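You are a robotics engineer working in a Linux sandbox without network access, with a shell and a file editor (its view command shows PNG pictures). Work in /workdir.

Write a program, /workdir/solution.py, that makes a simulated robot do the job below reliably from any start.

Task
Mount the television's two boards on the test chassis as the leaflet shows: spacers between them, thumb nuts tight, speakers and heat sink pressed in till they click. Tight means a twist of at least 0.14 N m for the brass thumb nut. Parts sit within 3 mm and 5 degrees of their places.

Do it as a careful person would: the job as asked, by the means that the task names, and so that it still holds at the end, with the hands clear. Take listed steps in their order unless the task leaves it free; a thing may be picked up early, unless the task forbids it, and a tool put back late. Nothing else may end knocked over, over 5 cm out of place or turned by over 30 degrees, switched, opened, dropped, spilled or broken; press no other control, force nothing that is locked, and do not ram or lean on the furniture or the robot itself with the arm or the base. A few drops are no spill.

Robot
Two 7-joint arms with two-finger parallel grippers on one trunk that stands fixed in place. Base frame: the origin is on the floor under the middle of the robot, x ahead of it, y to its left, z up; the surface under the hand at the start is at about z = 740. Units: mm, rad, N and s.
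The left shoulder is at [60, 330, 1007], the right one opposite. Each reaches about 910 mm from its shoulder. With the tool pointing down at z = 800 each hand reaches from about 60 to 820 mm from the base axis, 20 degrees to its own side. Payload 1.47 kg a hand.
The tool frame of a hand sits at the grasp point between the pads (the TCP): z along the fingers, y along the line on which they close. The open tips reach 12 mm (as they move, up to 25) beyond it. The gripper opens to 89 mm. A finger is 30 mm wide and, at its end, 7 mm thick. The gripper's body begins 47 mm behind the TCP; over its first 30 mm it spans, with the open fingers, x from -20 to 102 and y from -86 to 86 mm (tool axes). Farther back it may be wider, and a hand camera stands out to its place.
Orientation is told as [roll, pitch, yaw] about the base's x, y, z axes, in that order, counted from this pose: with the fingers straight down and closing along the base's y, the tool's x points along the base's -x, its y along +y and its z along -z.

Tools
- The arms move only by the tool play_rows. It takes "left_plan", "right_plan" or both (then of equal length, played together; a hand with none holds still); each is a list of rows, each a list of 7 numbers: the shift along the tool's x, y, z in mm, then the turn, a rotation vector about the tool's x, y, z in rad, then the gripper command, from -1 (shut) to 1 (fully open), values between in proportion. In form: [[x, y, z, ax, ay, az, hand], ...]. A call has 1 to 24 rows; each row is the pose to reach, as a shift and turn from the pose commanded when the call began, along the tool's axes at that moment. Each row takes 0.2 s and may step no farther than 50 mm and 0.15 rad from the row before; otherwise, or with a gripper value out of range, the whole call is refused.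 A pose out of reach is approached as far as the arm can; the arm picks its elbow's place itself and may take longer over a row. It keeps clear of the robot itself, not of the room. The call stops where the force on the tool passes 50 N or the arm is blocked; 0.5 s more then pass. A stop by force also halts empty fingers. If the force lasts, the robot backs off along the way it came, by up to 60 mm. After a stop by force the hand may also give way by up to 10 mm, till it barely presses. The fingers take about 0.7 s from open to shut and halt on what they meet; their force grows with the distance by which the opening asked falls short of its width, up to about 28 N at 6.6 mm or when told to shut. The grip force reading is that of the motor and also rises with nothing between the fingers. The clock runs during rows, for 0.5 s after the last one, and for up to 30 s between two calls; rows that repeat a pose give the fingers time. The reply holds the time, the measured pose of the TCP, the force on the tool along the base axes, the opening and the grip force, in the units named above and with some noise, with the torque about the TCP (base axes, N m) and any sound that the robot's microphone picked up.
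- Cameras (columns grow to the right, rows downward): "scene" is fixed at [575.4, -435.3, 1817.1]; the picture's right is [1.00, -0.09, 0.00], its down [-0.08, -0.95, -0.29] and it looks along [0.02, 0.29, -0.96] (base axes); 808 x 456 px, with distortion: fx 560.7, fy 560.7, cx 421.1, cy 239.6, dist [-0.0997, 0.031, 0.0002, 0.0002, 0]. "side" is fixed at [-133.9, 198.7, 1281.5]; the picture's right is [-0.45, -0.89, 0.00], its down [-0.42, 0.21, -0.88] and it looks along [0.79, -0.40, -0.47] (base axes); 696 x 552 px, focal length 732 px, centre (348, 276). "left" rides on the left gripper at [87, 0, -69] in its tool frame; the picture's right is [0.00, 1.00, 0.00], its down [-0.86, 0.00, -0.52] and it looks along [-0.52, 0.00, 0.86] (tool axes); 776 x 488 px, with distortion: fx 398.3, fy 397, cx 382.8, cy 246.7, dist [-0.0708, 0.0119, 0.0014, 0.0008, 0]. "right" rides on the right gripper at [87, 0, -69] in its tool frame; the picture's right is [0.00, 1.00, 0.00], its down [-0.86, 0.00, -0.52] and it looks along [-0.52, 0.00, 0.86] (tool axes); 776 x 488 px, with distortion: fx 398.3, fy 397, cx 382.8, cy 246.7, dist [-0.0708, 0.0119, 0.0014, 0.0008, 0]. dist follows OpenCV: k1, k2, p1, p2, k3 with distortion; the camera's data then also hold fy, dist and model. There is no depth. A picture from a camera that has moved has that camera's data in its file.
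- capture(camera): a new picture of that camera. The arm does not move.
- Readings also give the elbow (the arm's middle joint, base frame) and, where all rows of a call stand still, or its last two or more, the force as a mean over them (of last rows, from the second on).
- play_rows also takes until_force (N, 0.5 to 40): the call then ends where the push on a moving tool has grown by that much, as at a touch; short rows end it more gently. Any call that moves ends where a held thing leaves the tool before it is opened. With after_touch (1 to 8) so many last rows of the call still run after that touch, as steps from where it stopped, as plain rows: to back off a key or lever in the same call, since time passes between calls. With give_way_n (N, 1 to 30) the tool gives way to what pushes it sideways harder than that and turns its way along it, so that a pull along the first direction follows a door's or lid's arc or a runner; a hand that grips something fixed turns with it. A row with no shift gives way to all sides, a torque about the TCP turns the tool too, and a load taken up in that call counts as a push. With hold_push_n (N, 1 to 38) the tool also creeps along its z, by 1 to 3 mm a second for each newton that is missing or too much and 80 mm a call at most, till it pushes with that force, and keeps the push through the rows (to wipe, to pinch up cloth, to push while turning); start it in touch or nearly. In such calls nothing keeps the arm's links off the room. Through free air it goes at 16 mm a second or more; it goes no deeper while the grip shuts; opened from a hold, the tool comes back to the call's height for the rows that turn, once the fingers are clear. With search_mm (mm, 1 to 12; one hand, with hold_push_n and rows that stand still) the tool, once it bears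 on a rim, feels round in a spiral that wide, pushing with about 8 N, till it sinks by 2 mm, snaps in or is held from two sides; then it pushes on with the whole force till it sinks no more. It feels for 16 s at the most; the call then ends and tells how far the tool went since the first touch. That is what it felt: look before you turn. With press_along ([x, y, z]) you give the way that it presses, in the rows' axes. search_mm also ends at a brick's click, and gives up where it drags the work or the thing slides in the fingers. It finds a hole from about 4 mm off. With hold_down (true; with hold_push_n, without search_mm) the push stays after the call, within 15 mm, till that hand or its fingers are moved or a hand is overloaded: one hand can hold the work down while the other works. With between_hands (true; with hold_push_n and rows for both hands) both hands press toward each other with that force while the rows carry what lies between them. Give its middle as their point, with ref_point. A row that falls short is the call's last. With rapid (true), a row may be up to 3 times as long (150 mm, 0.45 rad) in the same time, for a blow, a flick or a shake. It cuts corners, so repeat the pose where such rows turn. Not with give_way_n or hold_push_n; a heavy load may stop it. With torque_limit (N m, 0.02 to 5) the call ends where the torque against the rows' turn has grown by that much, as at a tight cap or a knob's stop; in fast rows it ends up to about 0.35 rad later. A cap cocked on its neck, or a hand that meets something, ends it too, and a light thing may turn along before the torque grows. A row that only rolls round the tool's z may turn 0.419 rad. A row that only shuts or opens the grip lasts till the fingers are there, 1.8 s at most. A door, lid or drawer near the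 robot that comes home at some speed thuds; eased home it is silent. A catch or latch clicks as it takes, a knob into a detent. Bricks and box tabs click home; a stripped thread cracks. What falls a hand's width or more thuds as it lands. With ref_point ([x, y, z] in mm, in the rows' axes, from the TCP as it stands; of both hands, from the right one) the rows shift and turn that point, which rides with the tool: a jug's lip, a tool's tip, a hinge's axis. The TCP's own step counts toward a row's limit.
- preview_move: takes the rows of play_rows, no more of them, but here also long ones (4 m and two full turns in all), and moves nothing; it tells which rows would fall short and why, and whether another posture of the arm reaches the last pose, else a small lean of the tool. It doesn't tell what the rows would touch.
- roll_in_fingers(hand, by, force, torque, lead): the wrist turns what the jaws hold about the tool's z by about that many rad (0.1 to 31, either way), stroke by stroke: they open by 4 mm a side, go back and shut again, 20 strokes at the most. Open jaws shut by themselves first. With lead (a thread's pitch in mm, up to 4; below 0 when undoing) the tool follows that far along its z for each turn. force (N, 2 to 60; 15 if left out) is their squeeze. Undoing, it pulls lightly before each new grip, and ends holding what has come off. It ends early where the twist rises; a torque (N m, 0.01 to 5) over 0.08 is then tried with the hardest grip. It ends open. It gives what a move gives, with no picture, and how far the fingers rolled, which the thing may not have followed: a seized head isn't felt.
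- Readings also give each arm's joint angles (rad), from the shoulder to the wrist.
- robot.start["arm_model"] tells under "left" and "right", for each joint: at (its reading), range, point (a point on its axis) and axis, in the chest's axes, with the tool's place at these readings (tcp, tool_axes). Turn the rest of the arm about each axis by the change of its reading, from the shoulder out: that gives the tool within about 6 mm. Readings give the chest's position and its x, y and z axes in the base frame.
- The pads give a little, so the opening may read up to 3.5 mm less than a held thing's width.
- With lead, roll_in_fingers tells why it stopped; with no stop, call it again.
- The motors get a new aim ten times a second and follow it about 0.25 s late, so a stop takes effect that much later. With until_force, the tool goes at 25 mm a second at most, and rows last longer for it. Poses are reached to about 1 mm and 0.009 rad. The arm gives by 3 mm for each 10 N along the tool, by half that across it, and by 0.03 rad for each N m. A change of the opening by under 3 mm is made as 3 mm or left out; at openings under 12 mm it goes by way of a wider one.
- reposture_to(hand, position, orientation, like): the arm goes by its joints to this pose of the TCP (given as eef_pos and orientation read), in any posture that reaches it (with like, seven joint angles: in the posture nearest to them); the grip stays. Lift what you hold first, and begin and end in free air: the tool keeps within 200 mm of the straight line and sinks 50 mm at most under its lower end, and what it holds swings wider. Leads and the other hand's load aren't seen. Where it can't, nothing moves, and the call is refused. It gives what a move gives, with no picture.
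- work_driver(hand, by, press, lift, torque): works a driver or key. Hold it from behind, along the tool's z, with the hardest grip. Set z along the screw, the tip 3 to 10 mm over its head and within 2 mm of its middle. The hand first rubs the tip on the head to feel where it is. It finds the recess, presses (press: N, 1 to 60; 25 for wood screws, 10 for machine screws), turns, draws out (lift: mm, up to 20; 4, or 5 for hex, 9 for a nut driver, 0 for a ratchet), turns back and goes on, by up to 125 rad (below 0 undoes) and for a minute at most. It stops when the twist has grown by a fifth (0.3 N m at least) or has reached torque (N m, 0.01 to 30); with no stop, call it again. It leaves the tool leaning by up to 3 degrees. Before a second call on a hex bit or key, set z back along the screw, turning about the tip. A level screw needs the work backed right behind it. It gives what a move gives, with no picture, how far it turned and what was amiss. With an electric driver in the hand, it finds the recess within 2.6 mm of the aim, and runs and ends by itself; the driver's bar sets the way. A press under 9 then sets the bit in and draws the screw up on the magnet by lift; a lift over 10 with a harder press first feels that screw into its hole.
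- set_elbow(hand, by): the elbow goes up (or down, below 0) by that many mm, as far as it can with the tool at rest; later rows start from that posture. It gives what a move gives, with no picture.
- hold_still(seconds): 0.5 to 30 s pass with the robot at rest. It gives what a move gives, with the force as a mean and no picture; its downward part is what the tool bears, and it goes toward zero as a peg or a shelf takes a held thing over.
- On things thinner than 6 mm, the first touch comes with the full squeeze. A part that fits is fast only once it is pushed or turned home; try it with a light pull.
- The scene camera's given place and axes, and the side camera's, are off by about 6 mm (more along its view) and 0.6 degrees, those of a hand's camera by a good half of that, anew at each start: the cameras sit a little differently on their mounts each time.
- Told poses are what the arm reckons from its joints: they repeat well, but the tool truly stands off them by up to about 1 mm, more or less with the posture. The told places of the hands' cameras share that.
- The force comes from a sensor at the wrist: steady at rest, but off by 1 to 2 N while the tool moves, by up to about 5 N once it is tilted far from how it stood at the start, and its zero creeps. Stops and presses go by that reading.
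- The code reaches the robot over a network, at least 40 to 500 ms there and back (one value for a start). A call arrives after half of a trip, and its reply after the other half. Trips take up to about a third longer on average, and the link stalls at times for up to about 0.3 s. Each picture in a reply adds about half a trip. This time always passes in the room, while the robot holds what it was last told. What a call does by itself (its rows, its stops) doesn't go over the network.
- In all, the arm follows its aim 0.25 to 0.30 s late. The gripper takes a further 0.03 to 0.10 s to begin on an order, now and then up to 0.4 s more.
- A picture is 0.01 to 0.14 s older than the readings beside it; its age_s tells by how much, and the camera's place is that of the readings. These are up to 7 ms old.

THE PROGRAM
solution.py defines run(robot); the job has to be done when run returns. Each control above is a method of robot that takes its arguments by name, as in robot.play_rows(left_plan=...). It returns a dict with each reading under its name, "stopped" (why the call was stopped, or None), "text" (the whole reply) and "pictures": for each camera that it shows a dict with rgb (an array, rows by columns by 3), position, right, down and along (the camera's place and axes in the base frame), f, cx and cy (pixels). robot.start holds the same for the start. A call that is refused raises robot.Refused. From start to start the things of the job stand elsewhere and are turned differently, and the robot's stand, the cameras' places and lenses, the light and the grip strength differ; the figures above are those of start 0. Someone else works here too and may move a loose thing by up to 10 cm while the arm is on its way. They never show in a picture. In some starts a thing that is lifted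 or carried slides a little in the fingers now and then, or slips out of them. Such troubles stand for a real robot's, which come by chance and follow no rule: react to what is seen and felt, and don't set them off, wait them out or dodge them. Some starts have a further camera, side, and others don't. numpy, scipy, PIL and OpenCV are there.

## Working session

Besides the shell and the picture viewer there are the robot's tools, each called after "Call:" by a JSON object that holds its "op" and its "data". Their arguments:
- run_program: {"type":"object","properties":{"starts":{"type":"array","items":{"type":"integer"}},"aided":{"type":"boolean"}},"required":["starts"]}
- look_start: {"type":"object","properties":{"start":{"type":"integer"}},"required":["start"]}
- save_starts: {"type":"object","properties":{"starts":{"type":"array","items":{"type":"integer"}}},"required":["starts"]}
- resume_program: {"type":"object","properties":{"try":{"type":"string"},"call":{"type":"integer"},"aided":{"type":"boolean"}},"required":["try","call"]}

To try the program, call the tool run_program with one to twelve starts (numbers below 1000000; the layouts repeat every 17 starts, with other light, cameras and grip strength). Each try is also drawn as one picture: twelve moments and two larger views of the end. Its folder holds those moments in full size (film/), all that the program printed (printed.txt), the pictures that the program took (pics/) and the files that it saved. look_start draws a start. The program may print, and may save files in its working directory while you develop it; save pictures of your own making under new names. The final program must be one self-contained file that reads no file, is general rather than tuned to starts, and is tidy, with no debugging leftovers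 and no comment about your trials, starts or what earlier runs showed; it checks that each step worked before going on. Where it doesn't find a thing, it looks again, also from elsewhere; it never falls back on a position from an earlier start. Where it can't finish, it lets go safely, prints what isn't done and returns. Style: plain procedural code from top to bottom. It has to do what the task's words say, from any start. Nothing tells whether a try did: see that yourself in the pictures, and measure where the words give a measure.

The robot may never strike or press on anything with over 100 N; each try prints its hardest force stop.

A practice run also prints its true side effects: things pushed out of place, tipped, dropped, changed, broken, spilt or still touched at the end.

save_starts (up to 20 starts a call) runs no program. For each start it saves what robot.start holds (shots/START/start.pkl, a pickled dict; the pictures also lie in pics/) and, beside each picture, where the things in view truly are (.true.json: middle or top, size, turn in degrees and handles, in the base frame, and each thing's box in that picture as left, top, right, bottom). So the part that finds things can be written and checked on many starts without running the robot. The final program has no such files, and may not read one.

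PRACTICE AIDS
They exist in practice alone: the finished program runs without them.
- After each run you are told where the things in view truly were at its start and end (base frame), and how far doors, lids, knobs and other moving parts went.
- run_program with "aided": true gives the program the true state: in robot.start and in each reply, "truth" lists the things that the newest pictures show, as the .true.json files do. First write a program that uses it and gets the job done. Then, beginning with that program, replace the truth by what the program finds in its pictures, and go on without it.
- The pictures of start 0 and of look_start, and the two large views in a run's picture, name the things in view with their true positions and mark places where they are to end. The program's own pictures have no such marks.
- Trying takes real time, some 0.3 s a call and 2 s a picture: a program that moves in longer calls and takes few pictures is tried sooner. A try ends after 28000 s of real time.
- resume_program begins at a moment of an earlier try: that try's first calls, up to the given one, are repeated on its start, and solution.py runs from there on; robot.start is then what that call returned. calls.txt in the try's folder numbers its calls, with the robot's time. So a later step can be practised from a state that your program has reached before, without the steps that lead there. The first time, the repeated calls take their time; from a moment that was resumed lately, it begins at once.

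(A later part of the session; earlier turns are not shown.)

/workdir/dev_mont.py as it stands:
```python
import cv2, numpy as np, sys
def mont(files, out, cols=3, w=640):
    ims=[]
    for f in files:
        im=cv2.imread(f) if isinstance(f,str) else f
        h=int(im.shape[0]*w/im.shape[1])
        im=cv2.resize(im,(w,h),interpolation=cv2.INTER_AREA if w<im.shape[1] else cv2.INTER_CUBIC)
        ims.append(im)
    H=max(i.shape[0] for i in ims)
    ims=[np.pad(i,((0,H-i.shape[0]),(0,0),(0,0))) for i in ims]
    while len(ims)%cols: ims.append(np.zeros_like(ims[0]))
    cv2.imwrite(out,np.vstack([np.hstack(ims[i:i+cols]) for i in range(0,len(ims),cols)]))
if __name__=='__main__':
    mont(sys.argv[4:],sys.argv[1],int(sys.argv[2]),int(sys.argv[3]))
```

Call:
{"op": "run_program", "data": {"starts": [64,51,55,57,61,66,67,69,70,72], "aided": true}}

```text
start 64: the program ran to its end; ended at 26 s after 10 calls; force stops 0; side effects: none; picture: runs/028_start64/film.png
truly, at the start (base frame, mm): steel test chassis middle [691.0, 21.0, 771.0], turned -40.0 degrees; orange television supply board middle [825.0, -303.0, 771.0], turned -39.0 degrees; green television signal board middle [916.0, -189.0, 770.0], turned -39.0 degrees; white nylon spacer middle [452.0, 199.0, 761.0], turned -45.0 degrees; white nylon spacer middle [536.0, 132.0, 761.0], turned 67.0 degrees; white nylon spacer middle [416.0, 163.0, 761.0], turned -45.0 degrees; white nylon spacer middle [482.0, 98.0, 761.0], turned -45.0 degrees; brass thumb nut middle [449.0, 131.0, 754.0], turned -45.0 degrees; brass thumb nut middle [379.0, 126.0, 754.0], turned -45.0 degrees; brass thumb nut middle [412.0, 93.0, 754.0], turned -45.0 degrees; brass thumb nut middle [455.0,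 47.0, 754.0], turned -67.0 degrees; finned heat sink middle [484.0, 166.0, 756.0], turned -45.0 degrees; black oblong speaker middle [518.0, 249.0, 759.0], turned -45.0 degrees; black oblong speaker middle [567.0, 199.0, 759.0], turned -45.0 degrees; pegged parts board middle [484.0, 166.0, 748.0], turned -45.0 degrees; red t-shirt middle [673.0, 375.0, 772.0], its own corners (two of the hem, then the upper outer ends) [[614.0, 428.0, 741.0], [671.0, 383.0, 741.0], [639.0, 271.0, 741.0], [689.0, 468.0, 741.0]], the middle of its top edge [717.0, 300.0, 745.0], 20% lying open
truly, at the end (base frame, mm): steel test chassis middle [691.0, 21.0, 771.0], turned -40.0 degrees; orange television supply board middle [825.0, -303.0, 771.0], turned -39.0 degrees; green television signal board middle [916.0, -189.0, 770.0], turned -39.0 degrees; white nylon spacer middle [452.0, 199.0, 761.0], turned -45.0 degrees; white nylon spacer middle [536.0, 132.0, 761.0], turned 67.0 degrees; white nylon spacer middle [416.0, 163.0, 761.0], turned -45.0 degrees; white nylon spacer middle [482.0, 98.0, 761.0], turned -45.0 degrees; brass thumb nut middle [449.0, 131.0, 754.0], turned -45.0 degrees; brass thumb nut middle [379.0, 126.0, 754.0], turned -45.0 degrees; brass thumb nut middle [412.0, 93.0, 754.0], turned -45.0 degrees; brass thumb nut middle [455.0, 47.0, 754.0], turned -67.0 degrees; finned heat sink middle [484.0, 166.0, 756.0], turned -45.0 degrees; black oblong speaker middle [518.0, 249.0, 759.0], turned -45.0 degrees; black oblong speaker middle [567.0, 199.0, 759.0], turned -45.0 degrees; door middle [293.0, 787.0, 999.0], turned to 0.0 degrees (shut 0.0, open 100.0)
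truly, parts that move: door turns from 0 (shut) to 100 (open) degrees: 0 at the start, 0 to 0 on the way, 0 at the end
Stopped, since no chassis is to be found. Not done: find the chassis; press the speakers into their clips; set the supply board on the studs; put the spacers on the studs; set the signal board on the spacers; tighten the thumb nuts; press the heat sink onto its chip; slide the chassis back to its place
table 740.0 cpu 11 views 4 real 47 Fri Dec 25 16:22:00 2026

start 51: the program ran to its end; ended at 907 s after 438 calls; force stops 0; side effects: none; picture: runs/028_start51/film.png
truly, at the start (base frame, mm): steel test chassis middle [687.0, -141.0, 771.0], turned -45.0 degrees; orange television supply board middle [815.0, -406.0, 771.0], turned -50.0 degrees; green television signal board middle [928.0, -312.0, 770.0], turned -50.0 degrees; white nylon spacer middle [445.0, 47.0, 761.0], turned -49.0 degrees; white nylon spacer middle [506.0, -23.0, 761.0], turned -49.0 degrees; white nylon spacer middle [403.0, 28.0, 761.0], turned -83.0 degrees; white nylon spacer middle [493.0, -58.0, 761.0], turned 129.0 degrees; brass thumb nut middle [438.0, -21.0, 754.0], turned -49.0 degrees; brass thumb nut middle [368.0, -21.0, 754.0], turned -49.0 degrees; brass thumb nut middle [398.0, -56.0, 754.0], turned -49.0 degrees; brass thumb nut middle [428.0, -90.0, 754.0], turned -49.0 degrees; finned heat sink middle [476.0, 12.0, 756.0], turned -49.0 degrees; black oblong speaker middle [515.0, 92.0, 759.0], turned -49.0 degrees; black oblong speaker middle [560.0, 39.0, 759.0], turned -49.0 degrees; pegged parts board middle [476.0, 12.0, 748.0], turned -49.0 degrees; red t-shirt middle [673.0, 234.0, 772.0], its own corners (two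 of the hem, then the upper outer ends) [[614.0, 286.0, 741.0], [671.0, 241.0, 741.0], [639.0, 129.0, 741.0], [689.0, 327.0, 741.0]], the middle of its top edge [717.0, 158.0, 745.0], 20% lying open
truly, at the end (base frame, mm): steel test chassis middle [682.0, -146.0, 771.0], turned -47.0 degrees; orange television supply board middle [680.0, -146.0, 768.0], turned -47.0 degrees; green television signal board middle [683.0, -147.0, 795.0], turned -47.0 degrees; white nylon spacer middle [598.0, -127.0, 772.0], turned -46.0 degrees; white nylon spacer middle [667.0, -62.0, 772.0], turned -60.0 degrees; white nylon spacer middle [696.0, -232.0, 772.0], turned -106.0 degrees; white nylon spacer middle [755.0, -157.0, 772.0], turned 114.0 degrees; brass thumb nut middle [598.0, -126.0, 798.0], turned -71.0 degrees; brass thumb nut middle [667.0, -62.0, 798.0], turned -47.0 degrees; brass thumb nut middle [756.0, -157.0, 798.0], turned -25.0 degrees; brass thumb nut middle [697.0, -231.0, 798.0], turned -70.0 degrees; finned heat sink middle [706.0, -130.0, 797.0], turned -48.0 degrees; black oblong speaker middle [598.0, -57.0, 760.0], turned -47.0 degrees; black oblong speaker middle [765.0, -235.0, 760.0], turned -46.0 degrees; door middle [293.0, 646.0, 999.0], turned to 0.0 degrees (shut 0.0, open 100.0)
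truly, parts that move: door turns from 0 (shut) to 100 (open) degrees: 0 at the start, 0 to 0 on the way, 0 at the end
Done: find the chassis
Done: press the speakers into their clips
Done: set the supply board on the studs
Done: put the spacers on the studs
Done: set the signal board on the spacers
Done: tighten the thumb nuts
Done: press the heat sink onto its chip
Done: slide the chassis back to its place
table 740.68 cpu 209 views 88 real 1305 Fri Dec 25 16:21:40 2026

start 55: the program ran to its end; ended at 1129 s after 497 calls; force stops 0; side effects: none; picture: runs/028_start55/film.png
truly, at the start (base frame, mm): steel test chassis middle [667.0, -11.0, 771.0], turned -58.0 degrees; orange television supply board middle [801.0, -342.0, 771.0], turned -39.0 degrees; green television signal board middle [893.0, -229.0, 770.0], turned -39.0 degrees; white nylon spacer middle [416.0, 163.0, 761.0], turned -45.0 degrees; white nylon spacer middle [482.0, 98.0, 761.0], turned -45.0 degrees; white nylon spacer middle [381.0, 128.0, 761.0], turned -45.0 degrees; white nylon spacer middle [446.0, 63.0, 761.0], turned -45.0 degrees; brass thumb nut middle [414.0, 95.0, 754.0], turned -45.0 degrees; brass thumb nut middle [344.0, 91.0, 754.0], turned -45.0 degrees; brass thumb nut middle [376.0, 58.0, 754.0], turned -45.0 degrees; brass thumb nut middle [400.0, 29.0, 754.0], turned -15.0 degrees; finned heat sink middle [449.0, 131.0, 756.0], turned -45.0 degrees; black oblong speaker middle [482.0, 214.0, 759.0], turned -45.0 degrees; black oblong speaker middle [532.0, 164.0, 759.0], turned -45.0 degrees; pegged parts board middle [449.0, 131.0, 748.0], turned -45.0 degrees; light switch rocker middle [766.0, 342.0, 1193.0], turned to 7.0 degrees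 (shut -7.0, open 7.0)
truly, at the end (base frame, mm): steel test chassis middle [633.0, -44.0, 771.0], turned -58.0 degrees; orange television supply board middle [632.0, -45.0, 768.0], turned -58.0 degrees; green television signal board middle [633.0, -45.0, 795.0], turned -58.0 degrees; white nylon spacer middle [631.0, -129.0, 772.0], turned -130.0 degrees; white nylon spacer middle [634.0, 42.0, 772.0], turned -138.0 degrees; white nylon spacer middle [554.0, -7.0, 772.0], turned -62.0 degrees; white nylon spacer middle [703.0, -68.0, 772.0], turned -76.0 degrees; brass thumb nut middle [554.0, -8.0, 798.0], turned -75.0 degrees; brass thumb nut middle [703.0, -68.0, 798.0], turned -80.0 degrees; brass thumb nut middle [634.0, 42.0, 798.0], turned -125.0 degrees; brass thumb nut middle [631.0, -130.0, 798.0], turned -44.0 degrees; finned heat sink middle [734.0, 72.0, 754.0], turned -23.0 degrees; black oblong speaker middle [567.0, 59.0, 760.0], turned -58.0 degrees; black oblong speaker middle [698.0, -147.0, 760.0], turned -57.0 degrees; door middle [258.0, 752.0, 999.0], turned to 0.0 degrees (shut 0.0, open 100.0)
truly, parts that move: light switch rocker turns from -7 (shut) to 7 (open) degrees: 7 at the start, 7 to 7 on the way, 7 at the end; door turns from 0 (shut) to 100 (open) degrees: 0 at the start, 0 to 0 on the way, 0 at the end
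Done: find the chassis
Done: press the speakers into their clips
Done: set the supply board on the studs
Done: put the spacers on the studs
Done: set the signal board on the spacers
Done: tighten the thumb nuts
Stopped, since the heat sink can't be gripped. Not done: press the heat sink onto its chip; slide the chassis back to its place
table 739.78 cpu 410 views 115 real 1740 Fri Dec 25 16:21:20 2026

start 57: the program ran to its end; ended at 30 s after 11 calls; force stops 0; side effects: none; picture: runs/028_start57/film.png
truly, at the start (base frame, mm): steel test chassis middle [719.0, -47.0, 771.0], turned -40.0 degrees; orange television supply board middle [816.0, -357.0, 771.0], turned -41.0 degrees; green television signal board middle [912.0, -247.0, 770.0], turned -41.0 degrees; white nylon spacer middle [452.0, 128.0, 761.0], turned -45.0 degrees; white nylon spacer middle [510.0, 59.0, 761.0], turned 12.0 degrees; white nylon spacer middle [416.0, 93.0, 761.0], turned -45.0 degrees; white nylon spacer middle [482.0, 28.0, 761.0], turned -45.0 degrees; brass thumb nut middle [449.0, 60.0, 754.0], turned -45.0 degrees; brass thumb nut middle [379.0, 55.0, 754.0], turned -45.0 degrees; brass thumb nut middle [412.0, 23.0, 754.0], turned -45.0 degrees; brass thumb nut middle [444.0, -10.0, 754.0], turned -45.0 degrees; finned heat sink middle [484.0, 95.0, 756.0], turned -45.0 degrees; black oblong speaker middle [518.0, 178.0, 759.0], turned -45.0 degrees; black oblong speaker middle [586.0, 134.0, 759.0], turned 3.0 degrees; pegged parts board middle [484.0, 95.0, 748.0], turned -45.0 degrees; red t-shirt middle [673.0, 304.0, 772.0], its own corners (two of the hem, then the upper outer ends) [[614.0, 357.0, 741.0], [671.0, 312.0, 741.0], [639.0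, 200.0, 741.0], [689.0, 397.0, 741.0]], the middle of its top edge [717.0, 229.0, 745.0], 20% lying open
truly, at the end (base frame, mm): steel test chassis middle [719.0, -47.0, 771.0], turned -40.0 degrees; orange television supply board middle [816.0, -357.0, 771.0], turned -41.0 degrees; green television signal board middle [912.0, -247.0, 770.0], turned -41.0 degrees; white nylon spacer middle [452.0, 128.0, 761.0], turned -45.0 degrees; white nylon spacer middle [510.0, 59.0, 761.0], turned 12.0 degrees; white nylon spacer middle [416.0, 93.0, 761.0], turned -45.0 degrees; white nylon spacer middle [482.0, 28.0, 761.0], turned -45.0 degrees; brass thumb nut middle [449.0, 60.0, 754.0], turned -45.0 degrees; brass thumb nut middle [379.0, 55.0, 754.0], turned -45.0 degrees; brass thumb nut middle [412.0, 23.0, 754.0], turned -45.0 degrees; brass thumb nut middle [444.0, -10.0, 754.0], turned -45.0 degrees; finned heat sink middle [484.0, 95.0, 756.0], turned -45.0 degrees; black oblong speaker middle [518.0, 178.0, 759.0], turned -45.0 degrees; black oblong speaker middle [586.0, 134.0, 759.0], turned 3.0 degrees; door middle [293.0, 716.0, 999.0], turned to 0.0 degrees (shut 0.0, open 100.0)
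truly, parts that move: door turns from 0 (shut) to 100 (open) degrees: 0 at the start, 0 to 0 on the way, 0 at the end
Stopped, since no chassis is to be found. Not done: find the chassis; press the speakers into their clips; set the supply board on the studs; put the spacers on the studs; set the signal board on the spacers; tighten the thumb nuts; press the heat sink onto its chip; slide the chassis back to its place
table 740.0 cpu 14 views 4 real 44 Fri Dec 25 16:21:41 2026

start 61: the program ran to its end; ended at 1081 s after 483 calls; force stops 0; side effects: none; picture: runs/028_start61/film.png
truly, at the start (base frame, mm): steel test chassis middle [701.0, -37.0, 771.0], turned -44.0 degrees; orange television supply board middle [811.0, -367.0, 771.0], turned -49.0 degrees; green television signal board middle [921.0, -271.0, 770.0], turned -49.0 degrees; white nylon spacer middle [449.0, 125.0, 761.0], turned -45.0 degrees; white nylon spacer middle [514.0, 60.0, 761.0], turned -45.0 degrees; white nylon spacer middle [427.0, 87.0, 761.0], turned 89.0 degrees; white nylon spacer middle [478.0, 25.0, 761.0], turned -45.0 degrees; brass thumb nut middle [446.0, 57.0, 754.0], turned -45.0 degrees; brass thumb nut middle [397.0, 58.0, 754.0], turned 115.0 degrees; brass thumb nut middle [408.0, 20.0, 754.0], turned -45.0 degrees; brass thumb nut middle [441.0, -13.0, 754.0], turned -45.0 degrees; finned heat sink middle [481.0, 93.0, 756.0], turned -45.0 degrees; black oblong speaker middle [514.0, 176.0, 759.0], turned -45.0 degrees; black oblong speaker middle [564.0, 126.0, 759.0], turned -45.0 degrees; pegged parts board middle [481.0, 93.0, 748.0], turned -45.0 degrees; red t-shirt middle [673.0, 304.0, 772.0], its own corners (two of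 the hem, then the upper outer ends) [[614.0, 357.0, 741.0], [671.0, 312.0, 741.0], [639.0, 200.0, 741.0], [689.0, 397.0, 741.0]], the middle of its top edge [717.0, 229.0, 745.0], 20% lying open
truly, at the end (base frame, mm): steel test chassis middle [643.0, -95.0, 771.0], turned -44.0 degrees; orange television supply board middle [642.0, -96.0, 768.0], turned -44.0 degrees; green television signal board middle [643.0, -94.0, 795.0], turned -44.0 degrees; white nylon spacer middle [559.0, -80.0, 772.0], turned -42.0 degrees; white nylon spacer middle [624.0, -12.0, 772.0], turned -125.0 degrees; white nylon spacer middle [718.0, -102.0, 772.0], turned 1.0 degrees; white nylon spacer middle [663.0, -179.0, 772.0], turned -62.0 degrees; brass thumb nut middle [623.0, -12.0, 798.0], turned -65.0 degrees; brass thumb nut middle [558.0, -80.0, 798.0], turned 70.0 degrees; brass thumb nut middle [624.0, -19.0, 811.0], turned 81.0 degrees; brass thumb nut middle [717.0, -102.0, 798.0], turned 26.0 degrees; finned heat sink middle [481.0, 93.0, 756.0], turned -45.0 degrees; black oblong speaker middle [555.0, -11.0, 760.0], turned -44.0 degrees; black oblong speaker middle [731.0, -180.0, 760.0], turned -44.0 degrees; door middle [293.0, 716.0, 999.0], turned to 0.0 degrees (shut 0.0, open 100.0)
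truly, parts that move: door turns from 0 (shut) to 100 (open) degrees: 0 at the start, 0 to 0 on the way, 0 at the end
Done: find the chassis
Done: press the speakers into their clips
Done: set the supply board on the studs
Done: put the spacers on the studs
Done: set the signal board on the spacers
Stopped, since no thumb nut is to be found. Not done: tighten the thumb nuts; press the heat sink onto its chip; slide the chassis back to its place
table 739.58 cpu 316 views 117 real 1671 Fri Dec 25 16:21:19 2026

start 66: the program ran to its end; ended at 865 s after 446 calls; force stops 0; side effects: none; picture: runs/028_start66/film.png
truly, at the start (base frame, mm): steel test chassis middle [691.0, -149.0, 771.0], turned -47.0 degrees; orange television supply board middle [843.0, -429.0, 771.0], turned -42.0 degrees; green television signal board middle [940.0, -320.0, 770.0], turned -42.0 degrees; white nylon spacer middle [456.0, 52.0, 761.0], turned -48.0 degrees; white nylon spacer middle [508.0, -25.0, 761.0], turned -82.0 degrees; white nylon spacer middle [419.0, 19.0, 761.0], turned -48.0 degrees; white nylon spacer middle [480.0, -50.0, 761.0], turned -48.0 degrees; brass thumb nut middle [449.0, -15.0, 754.0], turned -48.0 degrees; brass thumb nut middle [379.0, -16.0, 754.0], turned -48.0 degrees; brass thumb nut middle [410.0, -50.0, 754.0], turned -48.0 degrees; brass thumb nut middle [443.0, -105.0, 754.0], turned -79.0 degrees; finned heat sink middle [487.0, 18.0, 756.0], turned -48.0 degrees; black oblong speaker middle [525.0, 99.0, 759.0], turned -48.0 degrees; black oblong speaker middle [571.0, 46.0, 759.0], turned -48.0 degrees; pegged parts board middle [487.0, 18.0, 748.0], turned -48.0 degrees; red t-shirt middle [673.0, 234.0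, 772.0], its own corners (two of the hem, then the upper outer ends) [[614.0, 286.0, 741.0], [671.0, 241.0, 741.0], [639.0, 129.0, 741.0], [689.0, 327.0, 741.0]], the middle of its top edge [717.0, 158.0, 745.0], 20% lying open
truly, at the end (base frame, mm): steel test chassis middle [686.0, -155.0, 771.0], turned -47.0 degrees; orange television supply board middle [685.0, -155.0, 768.0], turned -47.0 degrees; green television signal board middle [687.0, -155.0, 795.0], turned -47.0 degrees; white nylon spacer middle [671.0, -70.0, 772.0], turned -135.0 degrees; white nylon spacer middle [700.0, -240.0, 772.0], turned -83.0 degrees; white nylon spacer middle [603.0, -134.0, 772.0], turned -56.0 degrees; white nylon spacer middle [760.0, -166.0, 772.0], turned -57.0 degrees; brass thumb nut middle [603.0, -134.0, 798.0], turned -71.0 degrees; brass thumb nut middle [760.0, -165.0, 798.0], turned -69.0 degrees; brass thumb nut middle [672.0, -70.0, 798.0], turned -69.0 degrees; brass thumb nut middle [701.0, -239.0, 798.0], turned 156.0 degrees; finned heat sink middle [711.0, -138.0, 797.0], turned -47.0 degrees; black oblong speaker middle [603.0, -65.0, 760.0], turned -47.0 degrees; black oblong speaker middle [769.0, -244.0, 760.0], turned -47.0 degrees; door middle [293.0, 646.0, 999.0], turned to 0.0 degrees (shut 0.0, open 100.0)
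truly, parts that move: door turns from 0 (shut) to 100 (open) degrees: 0 at the start, 0 to 0 on the way, 0 at the end
Done: find the chassis
Done: press the speakers into their clips
Done: set the supply board on the studs
Done: put the spacers on the studs
Done: set the signal board on the spacers
Done: tighten the thumb nuts
Done: press the heat sink onto its chip
Done: slide the chassis back to its place
table 740.48 cpu 216 views 95 real 1288 Fri Dec 25 16:21:59 2026

start 67: the program ran to its end; ended at 1222 s after 507 calls; force stops 0; side effects: none; picture: runs/028_start67/film.png
truly, at the start (base frame, mm): steel test chassis middle [712.0, -120.0, 771.0], turned -48.0 degrees; orange television supply board middle [835.0, -414.0, 771.0], turned -42.0 degrees; green television signal board middle [932.0, -305.0, 770.0], turned -42.0 degrees; white nylon spacer middle [452.0, 53.0, 761.0], turned -46.0 degrees; white nylon spacer middle [527.0, -24.0, 761.0], turned -140.0 degrees; white nylon spacer middle [405.0, 10.0, 761.0], turned 146.0 degrees; white nylon spacer middle [480.0, -48.0, 761.0], turned -46.0 degrees; brass thumb nut middle [448.0, -15.0, 754.0], turned -46.0 degrees; brass thumb nut middle [378.0, -18.0, 754.0], turned -46.0 degrees; brass thumb nut middle [428.0, -45.0, 754.0], turned 59.0 degrees; brass thumb nut middle [441.0, -84.0, 754.0], turned -46.0 degrees; finned heat sink middle [484.0, 20.0, 756.0], turned -46.0 degrees; black oblong speaker middle [519.0, 102.0, 759.0], turned -46.0 degrees; black oblong speaker middle [564.0, 39.0, 759.0], turned 78.0 degrees; pegged parts board middle [484.0, 20.0, 748.0], turned -46.0 degrees; red t-shirt middle [673.0, 234.0, 772.0], its own corners (two of the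 hem, then the upper outer ends) [[614.0, 286.0, 741.0], [671.0, 241.0, 741.0], [639.0, 129.0, 741.0], [689.0, 327.0, 741.0]], the middle of its top edge [717.0, 158.0, 745.0], 20% lying open
truly, at the end (base frame, mm): steel test chassis middle [663.0, -166.0, 771.0], turned -49.0 degrees; orange television supply board middle [662.0, -166.0, 768.0], turned -48.0 degrees; green television signal board middle [662.0, -166.0, 795.0], turned -49.0 degrees; white nylon spacer middle [581.0, -143.0, 772.0], turned -134.0 degrees; white nylon spacer middle [676.0, -251.0, 772.0], turned -150.0 degrees; white nylon spacer middle [737.0, -179.0, 772.0], turned 125.0 degrees; white nylon spacer middle [650.0, -80.0, 772.0], turned -64.0 degrees; brass thumb nut middle [650.0, -81.0, 798.0], turned -161.0 degrees; brass thumb nut middle [675.0, -251.0, 798.0], turned -72.0 degrees; brass thumb nut middle [736.0, -178.0, 798.0], turned 46.0 degrees; brass thumb nut middle [580.0, -143.0, 798.0], turned -103.0 degrees; finned heat sink middle [483.0, 21.0, 756.0], turned -47.0 degrees; black oblong speaker middle [582.0, -74.0, 760.0], turned -49.0 degrees; black oblong speaker middle [744.0, -257.0, 760.0], turned 131.0 degrees; door middle [293.0, 646.0, 999.0], turned to 0.0 degrees (shut 0.0, open 100.0)
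truly, parts that move: door turns from 0 (shut) to 100 (open) degrees: 0 at the start, 0 to 0 on the way, 0 at the end
Done: find the chassis
Done: press the speakers into their clips
Done: set the supply board on the studs
Done: put the spacers on the studs
Done: set the signal board on the spacers
Done: tighten the thumb nuts
Stopped, since the heat sink can't be gripped. Not done: press the heat sink onto its chip; slide the chassis back to its place
table 739.98 cpu 375 views 116 real 1777 Fri Dec 25 16:21:21 2026

start 69: the program ran to its end; ended at 557 s after 259 calls; force stops 0; side effects: none; picture: runs/028_start69/film.png
truly, at the start (base frame, mm): steel test chassis middle [676.0, 6.0, 771.0], turned -39.0 degrees; orange television supply board middle [794.0, -325.0, 771.0], turned -43.0 degrees; green television signal board middle [893.0, -218.0, 770.0], turned -43.0 degrees; white nylon spacer middle [402.0, 146.0, 761.0], turned -47.0 degrees; white nylon spacer middle [463.0, 90.0, 761.0], turned 153.0 degrees; white nylon spacer middle [365.0, 112.0, 761.0], turned -47.0 degrees; white nylon spacer middle [427.0, 44.0, 761.0], turned -47.0 degrees; brass thumb nut middle [396.0, 78.0, 754.0], turned -47.0 degrees; brass thumb nut middle [326.0, 76.0, 754.0], turned -47.0 degrees; brass thumb nut middle [357.0, 42.0, 754.0], turned -47.0 degrees; brass thumb nut middle [389.0, 8.0, 754.0], turned -47.0 degrees; finned heat sink middle [433.0, 112.0, 756.0], turned -47.0 degrees; black oblong speaker middle [469.0, 194.0, 759.0], turned -47.0 degrees; black oblong speaker middle [517.0, 142.0, 759.0], turned -47.0 degrees; red t-shirt middle [638.0, 340.0, 772.0], its own corners (two of the hem, then the upper outer ends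) [[579.0, 392.0, 741.0], [636.0, 347.0, 741.0], [603.0, 235.0, 741.0], [654.0, 433.0, 741.0]], the middle of its top edge [681.0, 265.0, 745.0], 20% lying open; pegged parts board middle [433.0, 112.0, 748.0], turned -47.0 degrees
truly, at the end (base frame, mm): steel test chassis middle [620.0, -46.0, 771.0], turned -39.0 degrees; orange television supply board middle [618.0, -46.0, 768.0], turned -39.0 degrees; green television signal board middle [893.0, -218.0, 770.0], turned -43.0 degrees; white nylon spacer middle [535.0, 142.0, 761.0], turned -70.0 degrees; white nylon spacer middle [695.0, -46.0, 772.0], turned 73.0 degrees; white nylon spacer middle [534.0, -37.0, 772.0], turned -46.0 degrees; white nylon spacer middle [593.0, 36.0, 772.0], turned -60.0 degrees; brass thumb nut middle [396.0, 78.0, 754.0], turned -47.0 degrees; brass thumb nut middle [326.0, 76.0, 754.0], turned -47.0 degrees; brass thumb nut middle [357.0, 42.0, 754.0], turned -47.0 degrees; brass thumb nut middle [389.0, 8.0, 754.0], turned -47.0 degrees; finned heat sink middle [433.0, 112.0, 756.0], turned -47.0 degrees; black oblong speaker middle [525.0, 30.0, 760.0], turned -39.0 degrees; black oblong speaker middle [714.0, -123.0, 760.0], turned -39.0 degrees; ribbed board rest middle [843.0, -272.0, 750.0], turned -43.0 degrees; television leaflet middle [881.0, 106.0, 873.0], turned -44.0 degrees
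truly, parts that move: door turns from 0 (shut) to 100 (open) degrees: 0 at the start, 0 to 0 on the way, 0 at the end
Done: find the chassis
Done: press the speakers into their clips
Done: set the supply board on the studs
Stopped, since the right arm can't reach [ 637. -153.  887.]. Not done: put the spacers on the studs; set the signal board on the spacers; tighten the thumb nuts; press the heat sink onto its chip; slide the chassis back to its place
The hand isn't parked, since the right arm can't reach [ 629. -152.  940.]
table 740.48 cpu 133 views 52 real 702 Fri Dec 25 16:21:40 2026

start 70: the program ran to its end; ended at 29 s after 11 calls; force stops 0; side effects: none; picture: runs/028_start70/film.png
truly, at the start (base frame, mm): steel test chassis middle [695.0, -2.0, 771.0], turned -47.0 degrees; orange television supply board middle [790.0, -306.0, 771.0], turned -51.0 degrees; green television signal board middle [903.0, -213.0, 770.0], turned -51.0 degrees; white nylon spacer middle [406.0, 152.0, 761.0], turned -48.0 degrees; white nylon spacer middle [468.0, 84.0, 761.0], turned -48.0 degrees; white nylon spacer middle [369.0, 118.0, 761.0], turned -48.0 degrees; white nylon spacer middle [448.0, 43.0, 761.0], turned -10.0 degrees; brass thumb nut middle [400.0, 84.0, 754.0], turned -48.0 degrees; brass thumb nut middle [330.0, 82.0, 754.0], turned -48.0 degrees; brass thumb nut middle [361.0, 48.0, 754.0], turned -48.0 degrees; brass thumb nut middle [392.0, 14.0, 754.0], turned -48.0 degrees; finned heat sink middle [437.0, 118.0, 756.0], turned -48.0 degrees; black oblong speaker middle [474.0, 199.0, 759.0], turned -48.0 degrees; black oblong speaker middle [521.0, 147.0, 759.0], turned -48.0 degrees; red t-shirt middle [638.0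, 340.0, 772.0], its own corners (two of the hem, then the upper outer ends) [[579.0, 392.0, 741.0], [636.0, 347.0, 741.0], [603.0, 235.0, 741.0], [654.0, 433.0, 741.0]], the middle of its top edge [681.0, 265.0, 745.0], 20% lying open; pegged parts board middle [437.0, 118.0, 748.0], turned -48.0 degrees
truly, at the end (base frame, mm): steel test chassis middle [695.0, -2.0, 771.0], turned -47.0 degrees; orange television supply board middle [790.0, -306.0, 771.0], turned -51.0 degrees; green television signal board middle [903.0, -213.0, 770.0], turned -51.0 degrees; white nylon spacer middle [406.0, 152.0, 761.0], turned -48.0 degrees; white nylon spacer middle [468.0, 84.0, 761.0], turned -48.0 degrees; white nylon spacer middle [369.0, 118.0, 761.0], turned -48.0 degrees; white nylon spacer middle [448.0, 43.0, 761.0], turned -10.0 degrees; brass thumb nut middle [400.0, 84.0, 754.0], turned -48.0 degrees; brass thumb nut middle [330.0, 82.0, 754.0], turned -48.0 degrees; brass thumb nut middle [361.0, 48.0, 754.0], turned -48.0 degrees; brass thumb nut middle [392.0, 14.0, 754.0], turned -48.0 degrees; finned heat sink middle [437.0, 118.0, 756.0], turned -48.0 degrees; black oblong speaker middle [474.0, 199.0, 759.0], turned -48.0 degrees; black oblong speaker middle [521.0, 147.0, 759.0], turned -48.0 degrees; door middle [258.0, 752.0, 999.0], turned to 0.0 degrees (shut 0.0, open 100.0)
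truly, parts that move: door turns from 0 (shut) to 100 (open) degrees: 0 at the start, 0 to 0 on the way, 0 at the end
Stopped, since no chassis is to be found. Not done: find the chassis; press the speakers into their clips; set the supply board on the studs; put the spacers on the studs; set the signal board on the spacers; tighten the thumb nuts; press the heat sink onto its chip; slide the chassis back to its place
table 740.0 cpu 12 views 4 real 36 Fri Dec 25 16:21:21 2026

start 72: the program ran to its end; ended at 611 s after 323 calls; force stops 0; side effects: none; picture: runs/028_start72/film.png
truly, at the start (base frame, mm): steel test chassis middle [667.0, -11.0, 771.0], turned -58.0 degrees; orange television supply board middle [801.0, -342.0, 771.0], turned -39.0 degrees; green television signal board middle [893.0, -229.0, 770.0], turned -39.0 degrees; white nylon spacer middle [416.0, 163.0, 761.0], turned -45.0 degrees; white nylon spacer middle [482.0, 98.0, 761.0], turned -45.0 degrees; white nylon spacer middle [381.0, 128.0, 761.0], turned -45.0 degrees; white nylon spacer middle [446.0, 63.0, 761.0], turned -45.0 degrees; brass thumb nut middle [414.0, 95.0, 754.0], turned -45.0 degrees; brass thumb nut middle [344.0, 91.0, 754.0], turned -45.0 degrees; brass thumb nut middle [376.0, 58.0, 754.0], turned -45.0 degrees; brass thumb nut middle [400.0, 29.0, 754.0], turned -15.0 degrees; finned heat sink middle [449.0, 131.0, 756.0], turned -45.0 degrees; black oblong speaker middle [482.0, 214.0, 759.0], turned -45.0 degrees; black oblong speaker middle [532.0, 164.0, 759.0], turned -45.0 degrees; red t-shirt middle [638.0, 340.0, 772.0], its own corners (two of the hem, then the upper outer ends) [[579.0, 392.0, 741.0], [636.0, 347.0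, 741.0], [603.0, 235.0, 741.0], [654.0, 433.0, 741.0]], the middle of its top edge [681.0, 265.0, 745.0], 20% lying open; pegged parts board middle [449.0, 131.0, 748.0], turned -45.0 degrees
truly, at the end (base frame, mm): steel test chassis middle [628.0, -48.0, 771.0], turned -56.0 degrees; orange television supply board middle [628.0, -49.0, 768.0], turned -56.0 degrees; green television signal board middle [891.0, -226.0, 770.0], turned -38.0 degrees; white nylon spacer middle [626.0, 39.0, 772.0], turned -117.0 degrees; white nylon spacer middle [531.0, 34.0, 777.0], turned 19.0 degrees; white nylon spacer middle [699.0, -69.0, 772.0], turned -80.0 degrees; white nylon spacer middle [549.0, -15.0, 772.0], turned -79.0 degrees; brass thumb nut middle [415.0, 96.0, 754.0], turned -45.0 degrees; brass thumb nut middle [345.0, 91.0, 754.0], turned -45.0 degrees; brass thumb nut middle [378.0, 59.0, 754.0], turned -45.0 degrees; brass thumb nut middle [402.0, 30.0, 754.0], turned -15.0 degrees; finned heat sink middle [451.0, 132.0, 756.0], turned -45.0 degrees; black oblong speaker middle [697.0, -149.0, 760.0], turned -55.0 degrees; black oblong speaker middle [560.0, 53.0, 760.0], turned -56.0 degrees; door middle [258.0, 752.0, 999.0], turned to 0.0 degrees (shut 0.0, open 100.0)
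truly, parts that move: door turns from 0 (shut) to 100 (open) degrees: 0 at the start, 0 to 0 on the way, 0 at the end
Done: find the chassis
Done: press the speakers into their clips
Done: set the supply board on the studs
Stopped, since no spacer is to be found. Not done: put the spacers on the studs; set the signal board on the spacers; tighten the thumb nuts; press the heat sink onto its chip; slide the chassis back to its place
table 740.38 cpu 183 views 80 real 870 Fri Dec 25 16:21:38 2026
```

```bash
cd /workdir; for s in 64 57 70; do echo == $s; cut -c1-200 runs/028_start$s/trace.txt | head -40; done; echo; head -12 runs/027_start64/trace.txt | cut -c1-200
```

```text
== 64
[1.5 1] find  chassis [<600.0 -100.0 740.0 0.0d>] ...
[6.7 12]   match_drawing view0 chassis <600.0 -100.0 740.0 0.0d> 260 -> [[0.41099384 <422.0 -258.0 740.0 35.2d>]]
[6.7 17]     fit [view0] share 0.12 n 36/436 [0.1 2.2 0.2] [ 0.   0.  -6.1]
[6.7 17]   measure view0 chassis <422.0 -258.0 740.0 35.2d> -> None
[11.8 25]   match_drawing view1 chassis <526.4 -131.4 740.0 0.0d> 260 -> [[0.34062535 <428.4 -273.4 740.0 39.1d>]]
[11.8 28]     fit [view1] share 0.36 n 120/436 [ -3.   -2.7 -17.7] [ 0.   0.  16.7]
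[11.8 28]   measure view1 chassis <428.4 -273.4 740.0 39.1d> -> None
[15.8 35]   match_drawing view2 chassis <593.0 -287.8 740.0 0.0d> 260 -> [[0.39894646 <529.0 -389.8 740.0 47.0d>]]
[15.8 37]     fit [view2] share 0.26 n 105/436 [ 0.9  1.7 -7.9] [0.  0.  2.6]
[15.8 37]   measure view2 chassis <529.0 -389.8 740.0 47.0d> -> None
[20.8 43]   match_drawing view3 chassis <459.8 25.0 740.0 0.0d> 260 -> [[0.4013975 <343.8 -187.0 740.0 50.9d>]]
[20.8 45]     fit [view3] share 0.19 n 61/436 [-2.1 -3.5 -6. ] [0.  0.  2.6]
[20.8 45]   measure view3 chassis <343.8 -187.0 740.0 50.9d> -> None
== 57
[2.0 1] find  chassis [<600.0 -100.0 740.0 0.0d>] ...
[7.2 8]   match_drawing view0 chassis <600.0 -100.0 740.0 0.0d> 260 -> [[0.32458055 <396.0 -260.0 740.0 23.5d>]]
[7.2 9]     fit [view0] share 0.05 n 11/436 [2.4 0.4 2.5] [  0.    0.  -24.1]
[7.2 9]   measure view0 chassis <396.0 -260.0 740.0 23.5d> -> None
[12.0 14]   match_drawing view1 chassis <526.4 -131.4 740.0 0.0d> 260 -> [[0.36819386 <368.4 -293.4 740.0 43.0d>]]
[12.0 16]     fit [view1] share 0.31 n 101/436 [ 1.1  1.4 -2.8] [ 0.   0.  -0.1]
[12.0 16]   measure view1 chassis <368.4 -293.4 740.0 43.0d> -> None
[16.5 21]   match_drawing view2 chassis <593.0 -287.8 740.0 0.0d> 260 -> [[0.40586698 <521.0 -447.8 740.0 47.0d>]]
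[16.5 22]     fit [view2] share 0.29 n 106/436 [ 4.3  9.6 19.3] [0.  0.  6.2]
[16.5 22]   measure view2 chassis <521.0 -447.8 740.0 47.0d> -> None
[21.7 32]   match_drawing view3 chassis <459.8 25.0 740.0 0.0d> 260 -> [[0.31489423 <325.8 -197.0 740.0 54.8d>] [0.30037516 <493.8 101.0 740.0 43.0d>]]
[21.7 36]     fit [view3] share 0.10 n 30/436 [1.4 0.8 1.3] [0.  0.  3.3]
[21.7 36]   measure view3 chassis <325.8 -197.0 740.0 54.8d> -> None
[21.7 40]     fit [view3] share 0.32 n 73/436 [-0.1  0.2 -0.2] [ 0.   0.  12.6]
[21.7 40]   measure view3 chassis <493.8 101.0 740.0 43.0d> -> None
[29.3 42]       miss 12 <290.2 -400.0 1096.9 41.4d> [0.3 1.2 1. ] [ 7.   7.  -2.2] [0.246, -0.859, -0.312, 2.311, -0.225, 1.662, -0.71]
== 70
[2.3 1] find  chassis [<600.0 -100.0 740.0 0.0d>] ...
[7.5 10]   match_drawing view0 chassis <600.0 -100.0 740.0 0.0d> 260 -> [[0.3632717 <400.0 -266.0 740.0 27.4d>]]
[7.5 11]     fit [view0] share 0.06 n 14/436 [ 2.5 -1.3  0.1] [ 0.   0.  -2.6]
[7.5 11]   measure view0 chassis <400.0 -266.0 740.0 27.4d> -> None
[11.8 15]   match_drawing view1 chassis <526.4 -131.3 740.0 0.0d> 260 -> [[0.33043805 <376.4 -289.3 740.0 43.0d>]]
[11.8 17]     fit [view1] share 0.21 n 69/436 [-0.7 -3.  -7.6] [0.  0.  5.9]
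[11.8 17]   measure view1 chassis <376.4 -289.3 740.0 43.0d> -> None
[16.2 21]   match_drawing view2 chassis <593.0 -287.8 740.0 0.0d> 260 -> [[0.33955404 <521.0 -435.8 740.0 47.0d>]]
[16.2 23]     fit [view2] share 0.24 n 84/436 [ 0.6 -0.   1. ] [ 0.   0.  -2.9]
[16.2 23]   measure view2 chassis <521.0 -435.8 740.0 47.0d> -> None
[21.6 30]   match_drawing view3 chassis <459.8 25.1 740.0 0.0d> 260 -> [[0.3279201 <327.8 -198.9 740.0 50.9d>]]
[21.6 32]     fit [view3] share 0.10 n 25/436 [ 4.  -1.2 -0.3] [  0.    0.  -10.5]
[21.6 32]   measure view3 chassis <327.8 -198.9 740.0 50.9d> -> None
[27.9 35]       miss 12 <289.9 -399.9 1096.9 41.6d> [-1.9 -0.2  0.7] [ 2.   7.  -0.7] [0.295, -0.883, -0.333, 2.314, -0.251, 1.676, -0.677]

[1.5 1] find  chassis [<600.0 -100.0 740.0 0.0d>] ...
[6.7 10]   match_drawing view0 chassis <600.0 -100.0 740.0 0.0d> 260 -> [[0.4138753 <422.0 -258.0 740.0 35.2d>]]
[6.7 13]     fit [view0] share 0.10 n 32/436 [-0.6  1.2 -0.9] [ 0.   0.  -4.8]
[6.7 13]   measure view0 chassis <422.0 -258.0 740.0 35.2d> -> None
[12.1 19]   match_drawing view1 chassis <600.0 -360.0 740.0 0.0d> 260 -> [[0.33078825 <568.0 -434.0 740.0 47.0d>]]
[12.1 20]     fit [view1] share 0.22 n 85/436 [ 0.8  0.1 -1. ] [0.  0.  3.3]
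[12.1 20]   measure view1 chassis <568.0 -434.0 740.0 47.0d> -> None
[17.8 25]   match_drawing view2 chassis <860.0 -100.0 740.0 0.0d> 260 -> [[0.5577014 <686.0 20.0 740.0 -39.1d>]]
[17.8 26]     fit [view2] share 0.99 n 365/436 [0.1 0.1 1.3] [ 0.   0.  -5.3]
[17.8 26]   measure view2 chassis <686.0 20.0 740.0 -39.1d> -> <688.8 19.4 741.3 -40.1d>
[17.8 26]   find  chassis [<600.0 -100.0 740.0 0.0d>] -> <688.8 19.4 741.3 -40.1d>
[28.1 32]       cmd play_rows {'until_force': 5} [643.8, 4.7, 781.9] [0.2, -0.1, 0.1] 12.4 []
```

```bash
cd /workdir && python3 dev_geo.py 028_start64 0 1 3 && for r in runs/02[3-8]_start*; do echo $(basename $r) $(grep -m1 -B1 "find  chassis.*->" $r/trace.txt | head -1 | cut -c1-120); done
```

```text
023_start12 [7.4 13] measure view0 chassis <480.0 -162.0 740.0 -90.0d> -> <478.3 -163.1 733.8 -89.3d>
023_start13 [15.7 24] measure view2 chassis <686.0 24.0 740.0 -39.1d> -> <687.1 23.6 735.0 -40.3d>
023_start15 [7.3 12] measure view0 chassis <688.0 -148.0 740.0 -47.0d> -> <687.9 -148.6 730.2 -47.2d>
023_start5 [15.7 25] measure view2 chassis <716.0 24.0 740.0 -47.0d> -> <717.7 26.7 745.2 -44.8d>
024_start17 [7.9 11] measure view0 chassis <688.0 -144.0 740.0 -43.0d> -> <686.8 -143.8 743.3 -44.7d>
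024_start18 [7.4 12] measure view0 chassis <662.0 10.0 740.0 -43.0d> -> <671.8 11.6 748.5 -39.1d>
024_start19 [15.9 29] measure view2 chassis <698.0 -2.0 740.0 -47.0d> -> <697.0 -1.1 740.5 -46.6d>
024_start20 [7.3 13] measure view0 chassis <652.0 34.0 740.0 -50.9d> -> <658.3 35.4 745.1 -48.1d>
024_start21 [7.4 13] measure view0 chassis <666.0 -16.0 740.0 -58.7d> -> <667.0 -13.7 737.2 -57.5d>
024_start23 [8.1 13] measure view0 chassis <692.0 -60.0 740.0 -50.9d> -> <715.6 -49.1 743.5 -40.1d>
024_start24 [7.3 12] measure view0 chassis <654.0 -30.0 740.0 -54.8d> -> <653.9 -31.7 742.4 -56.5d>
024_start25 [6.5 11] measure view0 chassis <648.0 42.0 740.0 -39.1d> -> <649.5 41.4 738.4 -38.8d>
024_start26 [7.7 12] measure view0 chassis <666.0 2.0 740.0 -50.9d> -> <673.9 10.7 742.1 -44.7d>
024_start27 [7.8 12] measure view0 chassis <688.0 -46.0 740.0 -50.9d> -> <702.2 -37.3 742.2 -44.5d>
024_start28 [6.9 14] measure view0 chassis <670.0 -12.0 740.0 -54.8d> -> <690.9 -6.4 747.2 -44.3d>
024_start31 [19.2 30] measure view2 chassis <716.0 -34.0 740.0 -47.0d> -> <714.2 -31.9 741.4 -47.1d>
025_start17 [8.0 12] measure view0 chassis <688.0 -144.0 740.0 -43.0d> -> <687.2 -143.6 743.5 -44.7d>
025_start18 [7.3 12] measure view0 chassis <662.0 14.0 740.0 -43.0d> -> <672.0 11.2 748.5 -39.2d>
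025_start19 [16.0 22] measure view2 chassis <698.0 -2.0 740.0 -47.0d> -> <697.4 -1.3 741.1 -46.6d>
025_start20 [7.2 13] measure view0 chassis <652.0 36.0 740.0 -50.9d> -> <658.5 35.6 745.1 -48.1d>
025_start21 [7.4 13] measure view0 chassis <666.0 -16.0 740.0 -58.7d> -> <667.0 -13.7 737.1 -57.5d>
025_start23 [7.8 12] measure view0 chassis <692.0 -60.0 740.0 -50.9d> -> <715.6 -49.2 743.6 -40.1d>
026_start34 [7.9 15] measure view0 chassis <686.0 -140.0 740.0 -47.0d> -> <688.4 -137.0 737.7 -44.8d>
026_start35 [7.1 14] measure view0 chassis <666.0 0.0 740.0 -47.0d> -> <681.6 5.0 742.9 -40.0d>
026_start37 [7.1 14] measure view0 chassis <652.0 38.0 740.0 -47.0d> -> <654.8 36.4 741.3 -48.1d>
026_start38 [7.2 14] measure view0 chassis <668.0 -6.0 740.0 -58.7d> -> <668.0 -7.3 743.2 -57.6d>
026_start39 [16.5 31] measure view2 chassis <714.0 24.0 740.0 -43.0d> -> <713.9 23.1 735.5 -44.2d>
026_start41 [7.2 13] measure view0 chassis <652.0 -34.0 740.0 -54.8d> -> <650.8 -35.1 736.6 -56.3d>
026_start42 [6.8 12] measure view0 chassis <648.0 36.0 740.0 -43.0d> -> <652.8 41.3 739.5 -38.8d>
026_start46 [7.6 11] measure view0 chassis <480.0 -166.0 740.0 -90.0d> -> <479.9 -166.0 739.0 -89.7d>
026_start48 [17.5 34] measure view2 chassis <718.0 -36.0 740.0 -47.0d> -> <716.8 -35.5 739.6 -47.0d>
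026_start50 [7.4 11] measure view0 chassis <710.0 -118.0 740.0 -47.0d> -> <711.6 -117.7 739.6 -48.2d>
027_start51 [8.1 15] measure view0 chassis <686.0 -142.0 740.0 -47.0d> -> <686.7 -138.9 740.8 -45.2d>
027_start53 [17.7 24] measure view2 chassis <696.0 -6.0 740.0 -47.0d> -> <698.0 -6.7 750.4 -47.2d>
027_start55 [6.8 14] measure view0 chassis <668.0 -12.0 740.0 -58.7d> -> <667.5 -12.8 741.5 -57.8d>
027_start57 [7.4 14] measure view0 chassis <694.0 -62.0 740.0 -50.9d> -> <716.2 -49.7 739.5 -40.2d>
027_start58 [7.4 12] measure view0 chassis <652.0 -28.0 740.0 -54.8d> -> <651.9 -29.8 741.9 -55.8d>
027_start60 [7.3 10] measure view0 chassis <664.0 8.0 740.0 -50.9d> -> <673.6 13.0 746.1 -44.8d>
027_start61 [7.6 13] measure view0 chassis <684.0 -44.0 740.0 -50.9d> -> <698.1 -36.6 738.8 -44.3d>
027_start62 [7.0 12] measure view0 chassis <672.0 -12.0 740.0 -50.9d> -> <688.4 -2.7 741.1 -43.7d>
027_start63 [8.1 11] measure view0 chassis <482.0 -160.0 740.0 90.0d> -> <483.4 -159.2 742.4 90.9d>
027_start64 [17.8 26] measure view2 chassis <686.0 20.0 740.0 -39.1d> -> <688.8 19.4 741.3 -40.1d>
028_start51 [8.1 12] measure view0 chassis <686.0 -142.0 740.0 -47.0d> -> <686.7 -139.0 740.9 -45.2d>
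028_start55 [6.8 11] measure view0 chassis <668.0 -12.0 740.0 -58.7d> -> <667.5 -12.4 741.7 -57.8d>
028_start57
028_start61 [7.6 9] measure view0 chassis <686.0 -44.0 740.0 -50.9d> -> <698.1 -36.4 738.4 -44.3d>
028_start64
028_start66 [7.9 18] measure view0 chassis <694.0 -148.0 740.0 -47.0d> -> <693.6 -147.5 740.6 -47.1d>
028_start67 [8.1 10] measure view0 chassis <710.0 -124.0 740.0 -47.0d> -> <709.6 -124.7 745.5 -48.4d>
028_start69 [7.7 12] measure view0 chassis <664.0 2.0 740.0 -47.0d> -> <679.2 7.2 743.8 -39.2d>
028_start70
028_start72 [7.1 9] measure view0 chassis <664.0 -18.0 740.0 -58.7d> -> <665.9 -16.9 736.5 -57.4d>
```

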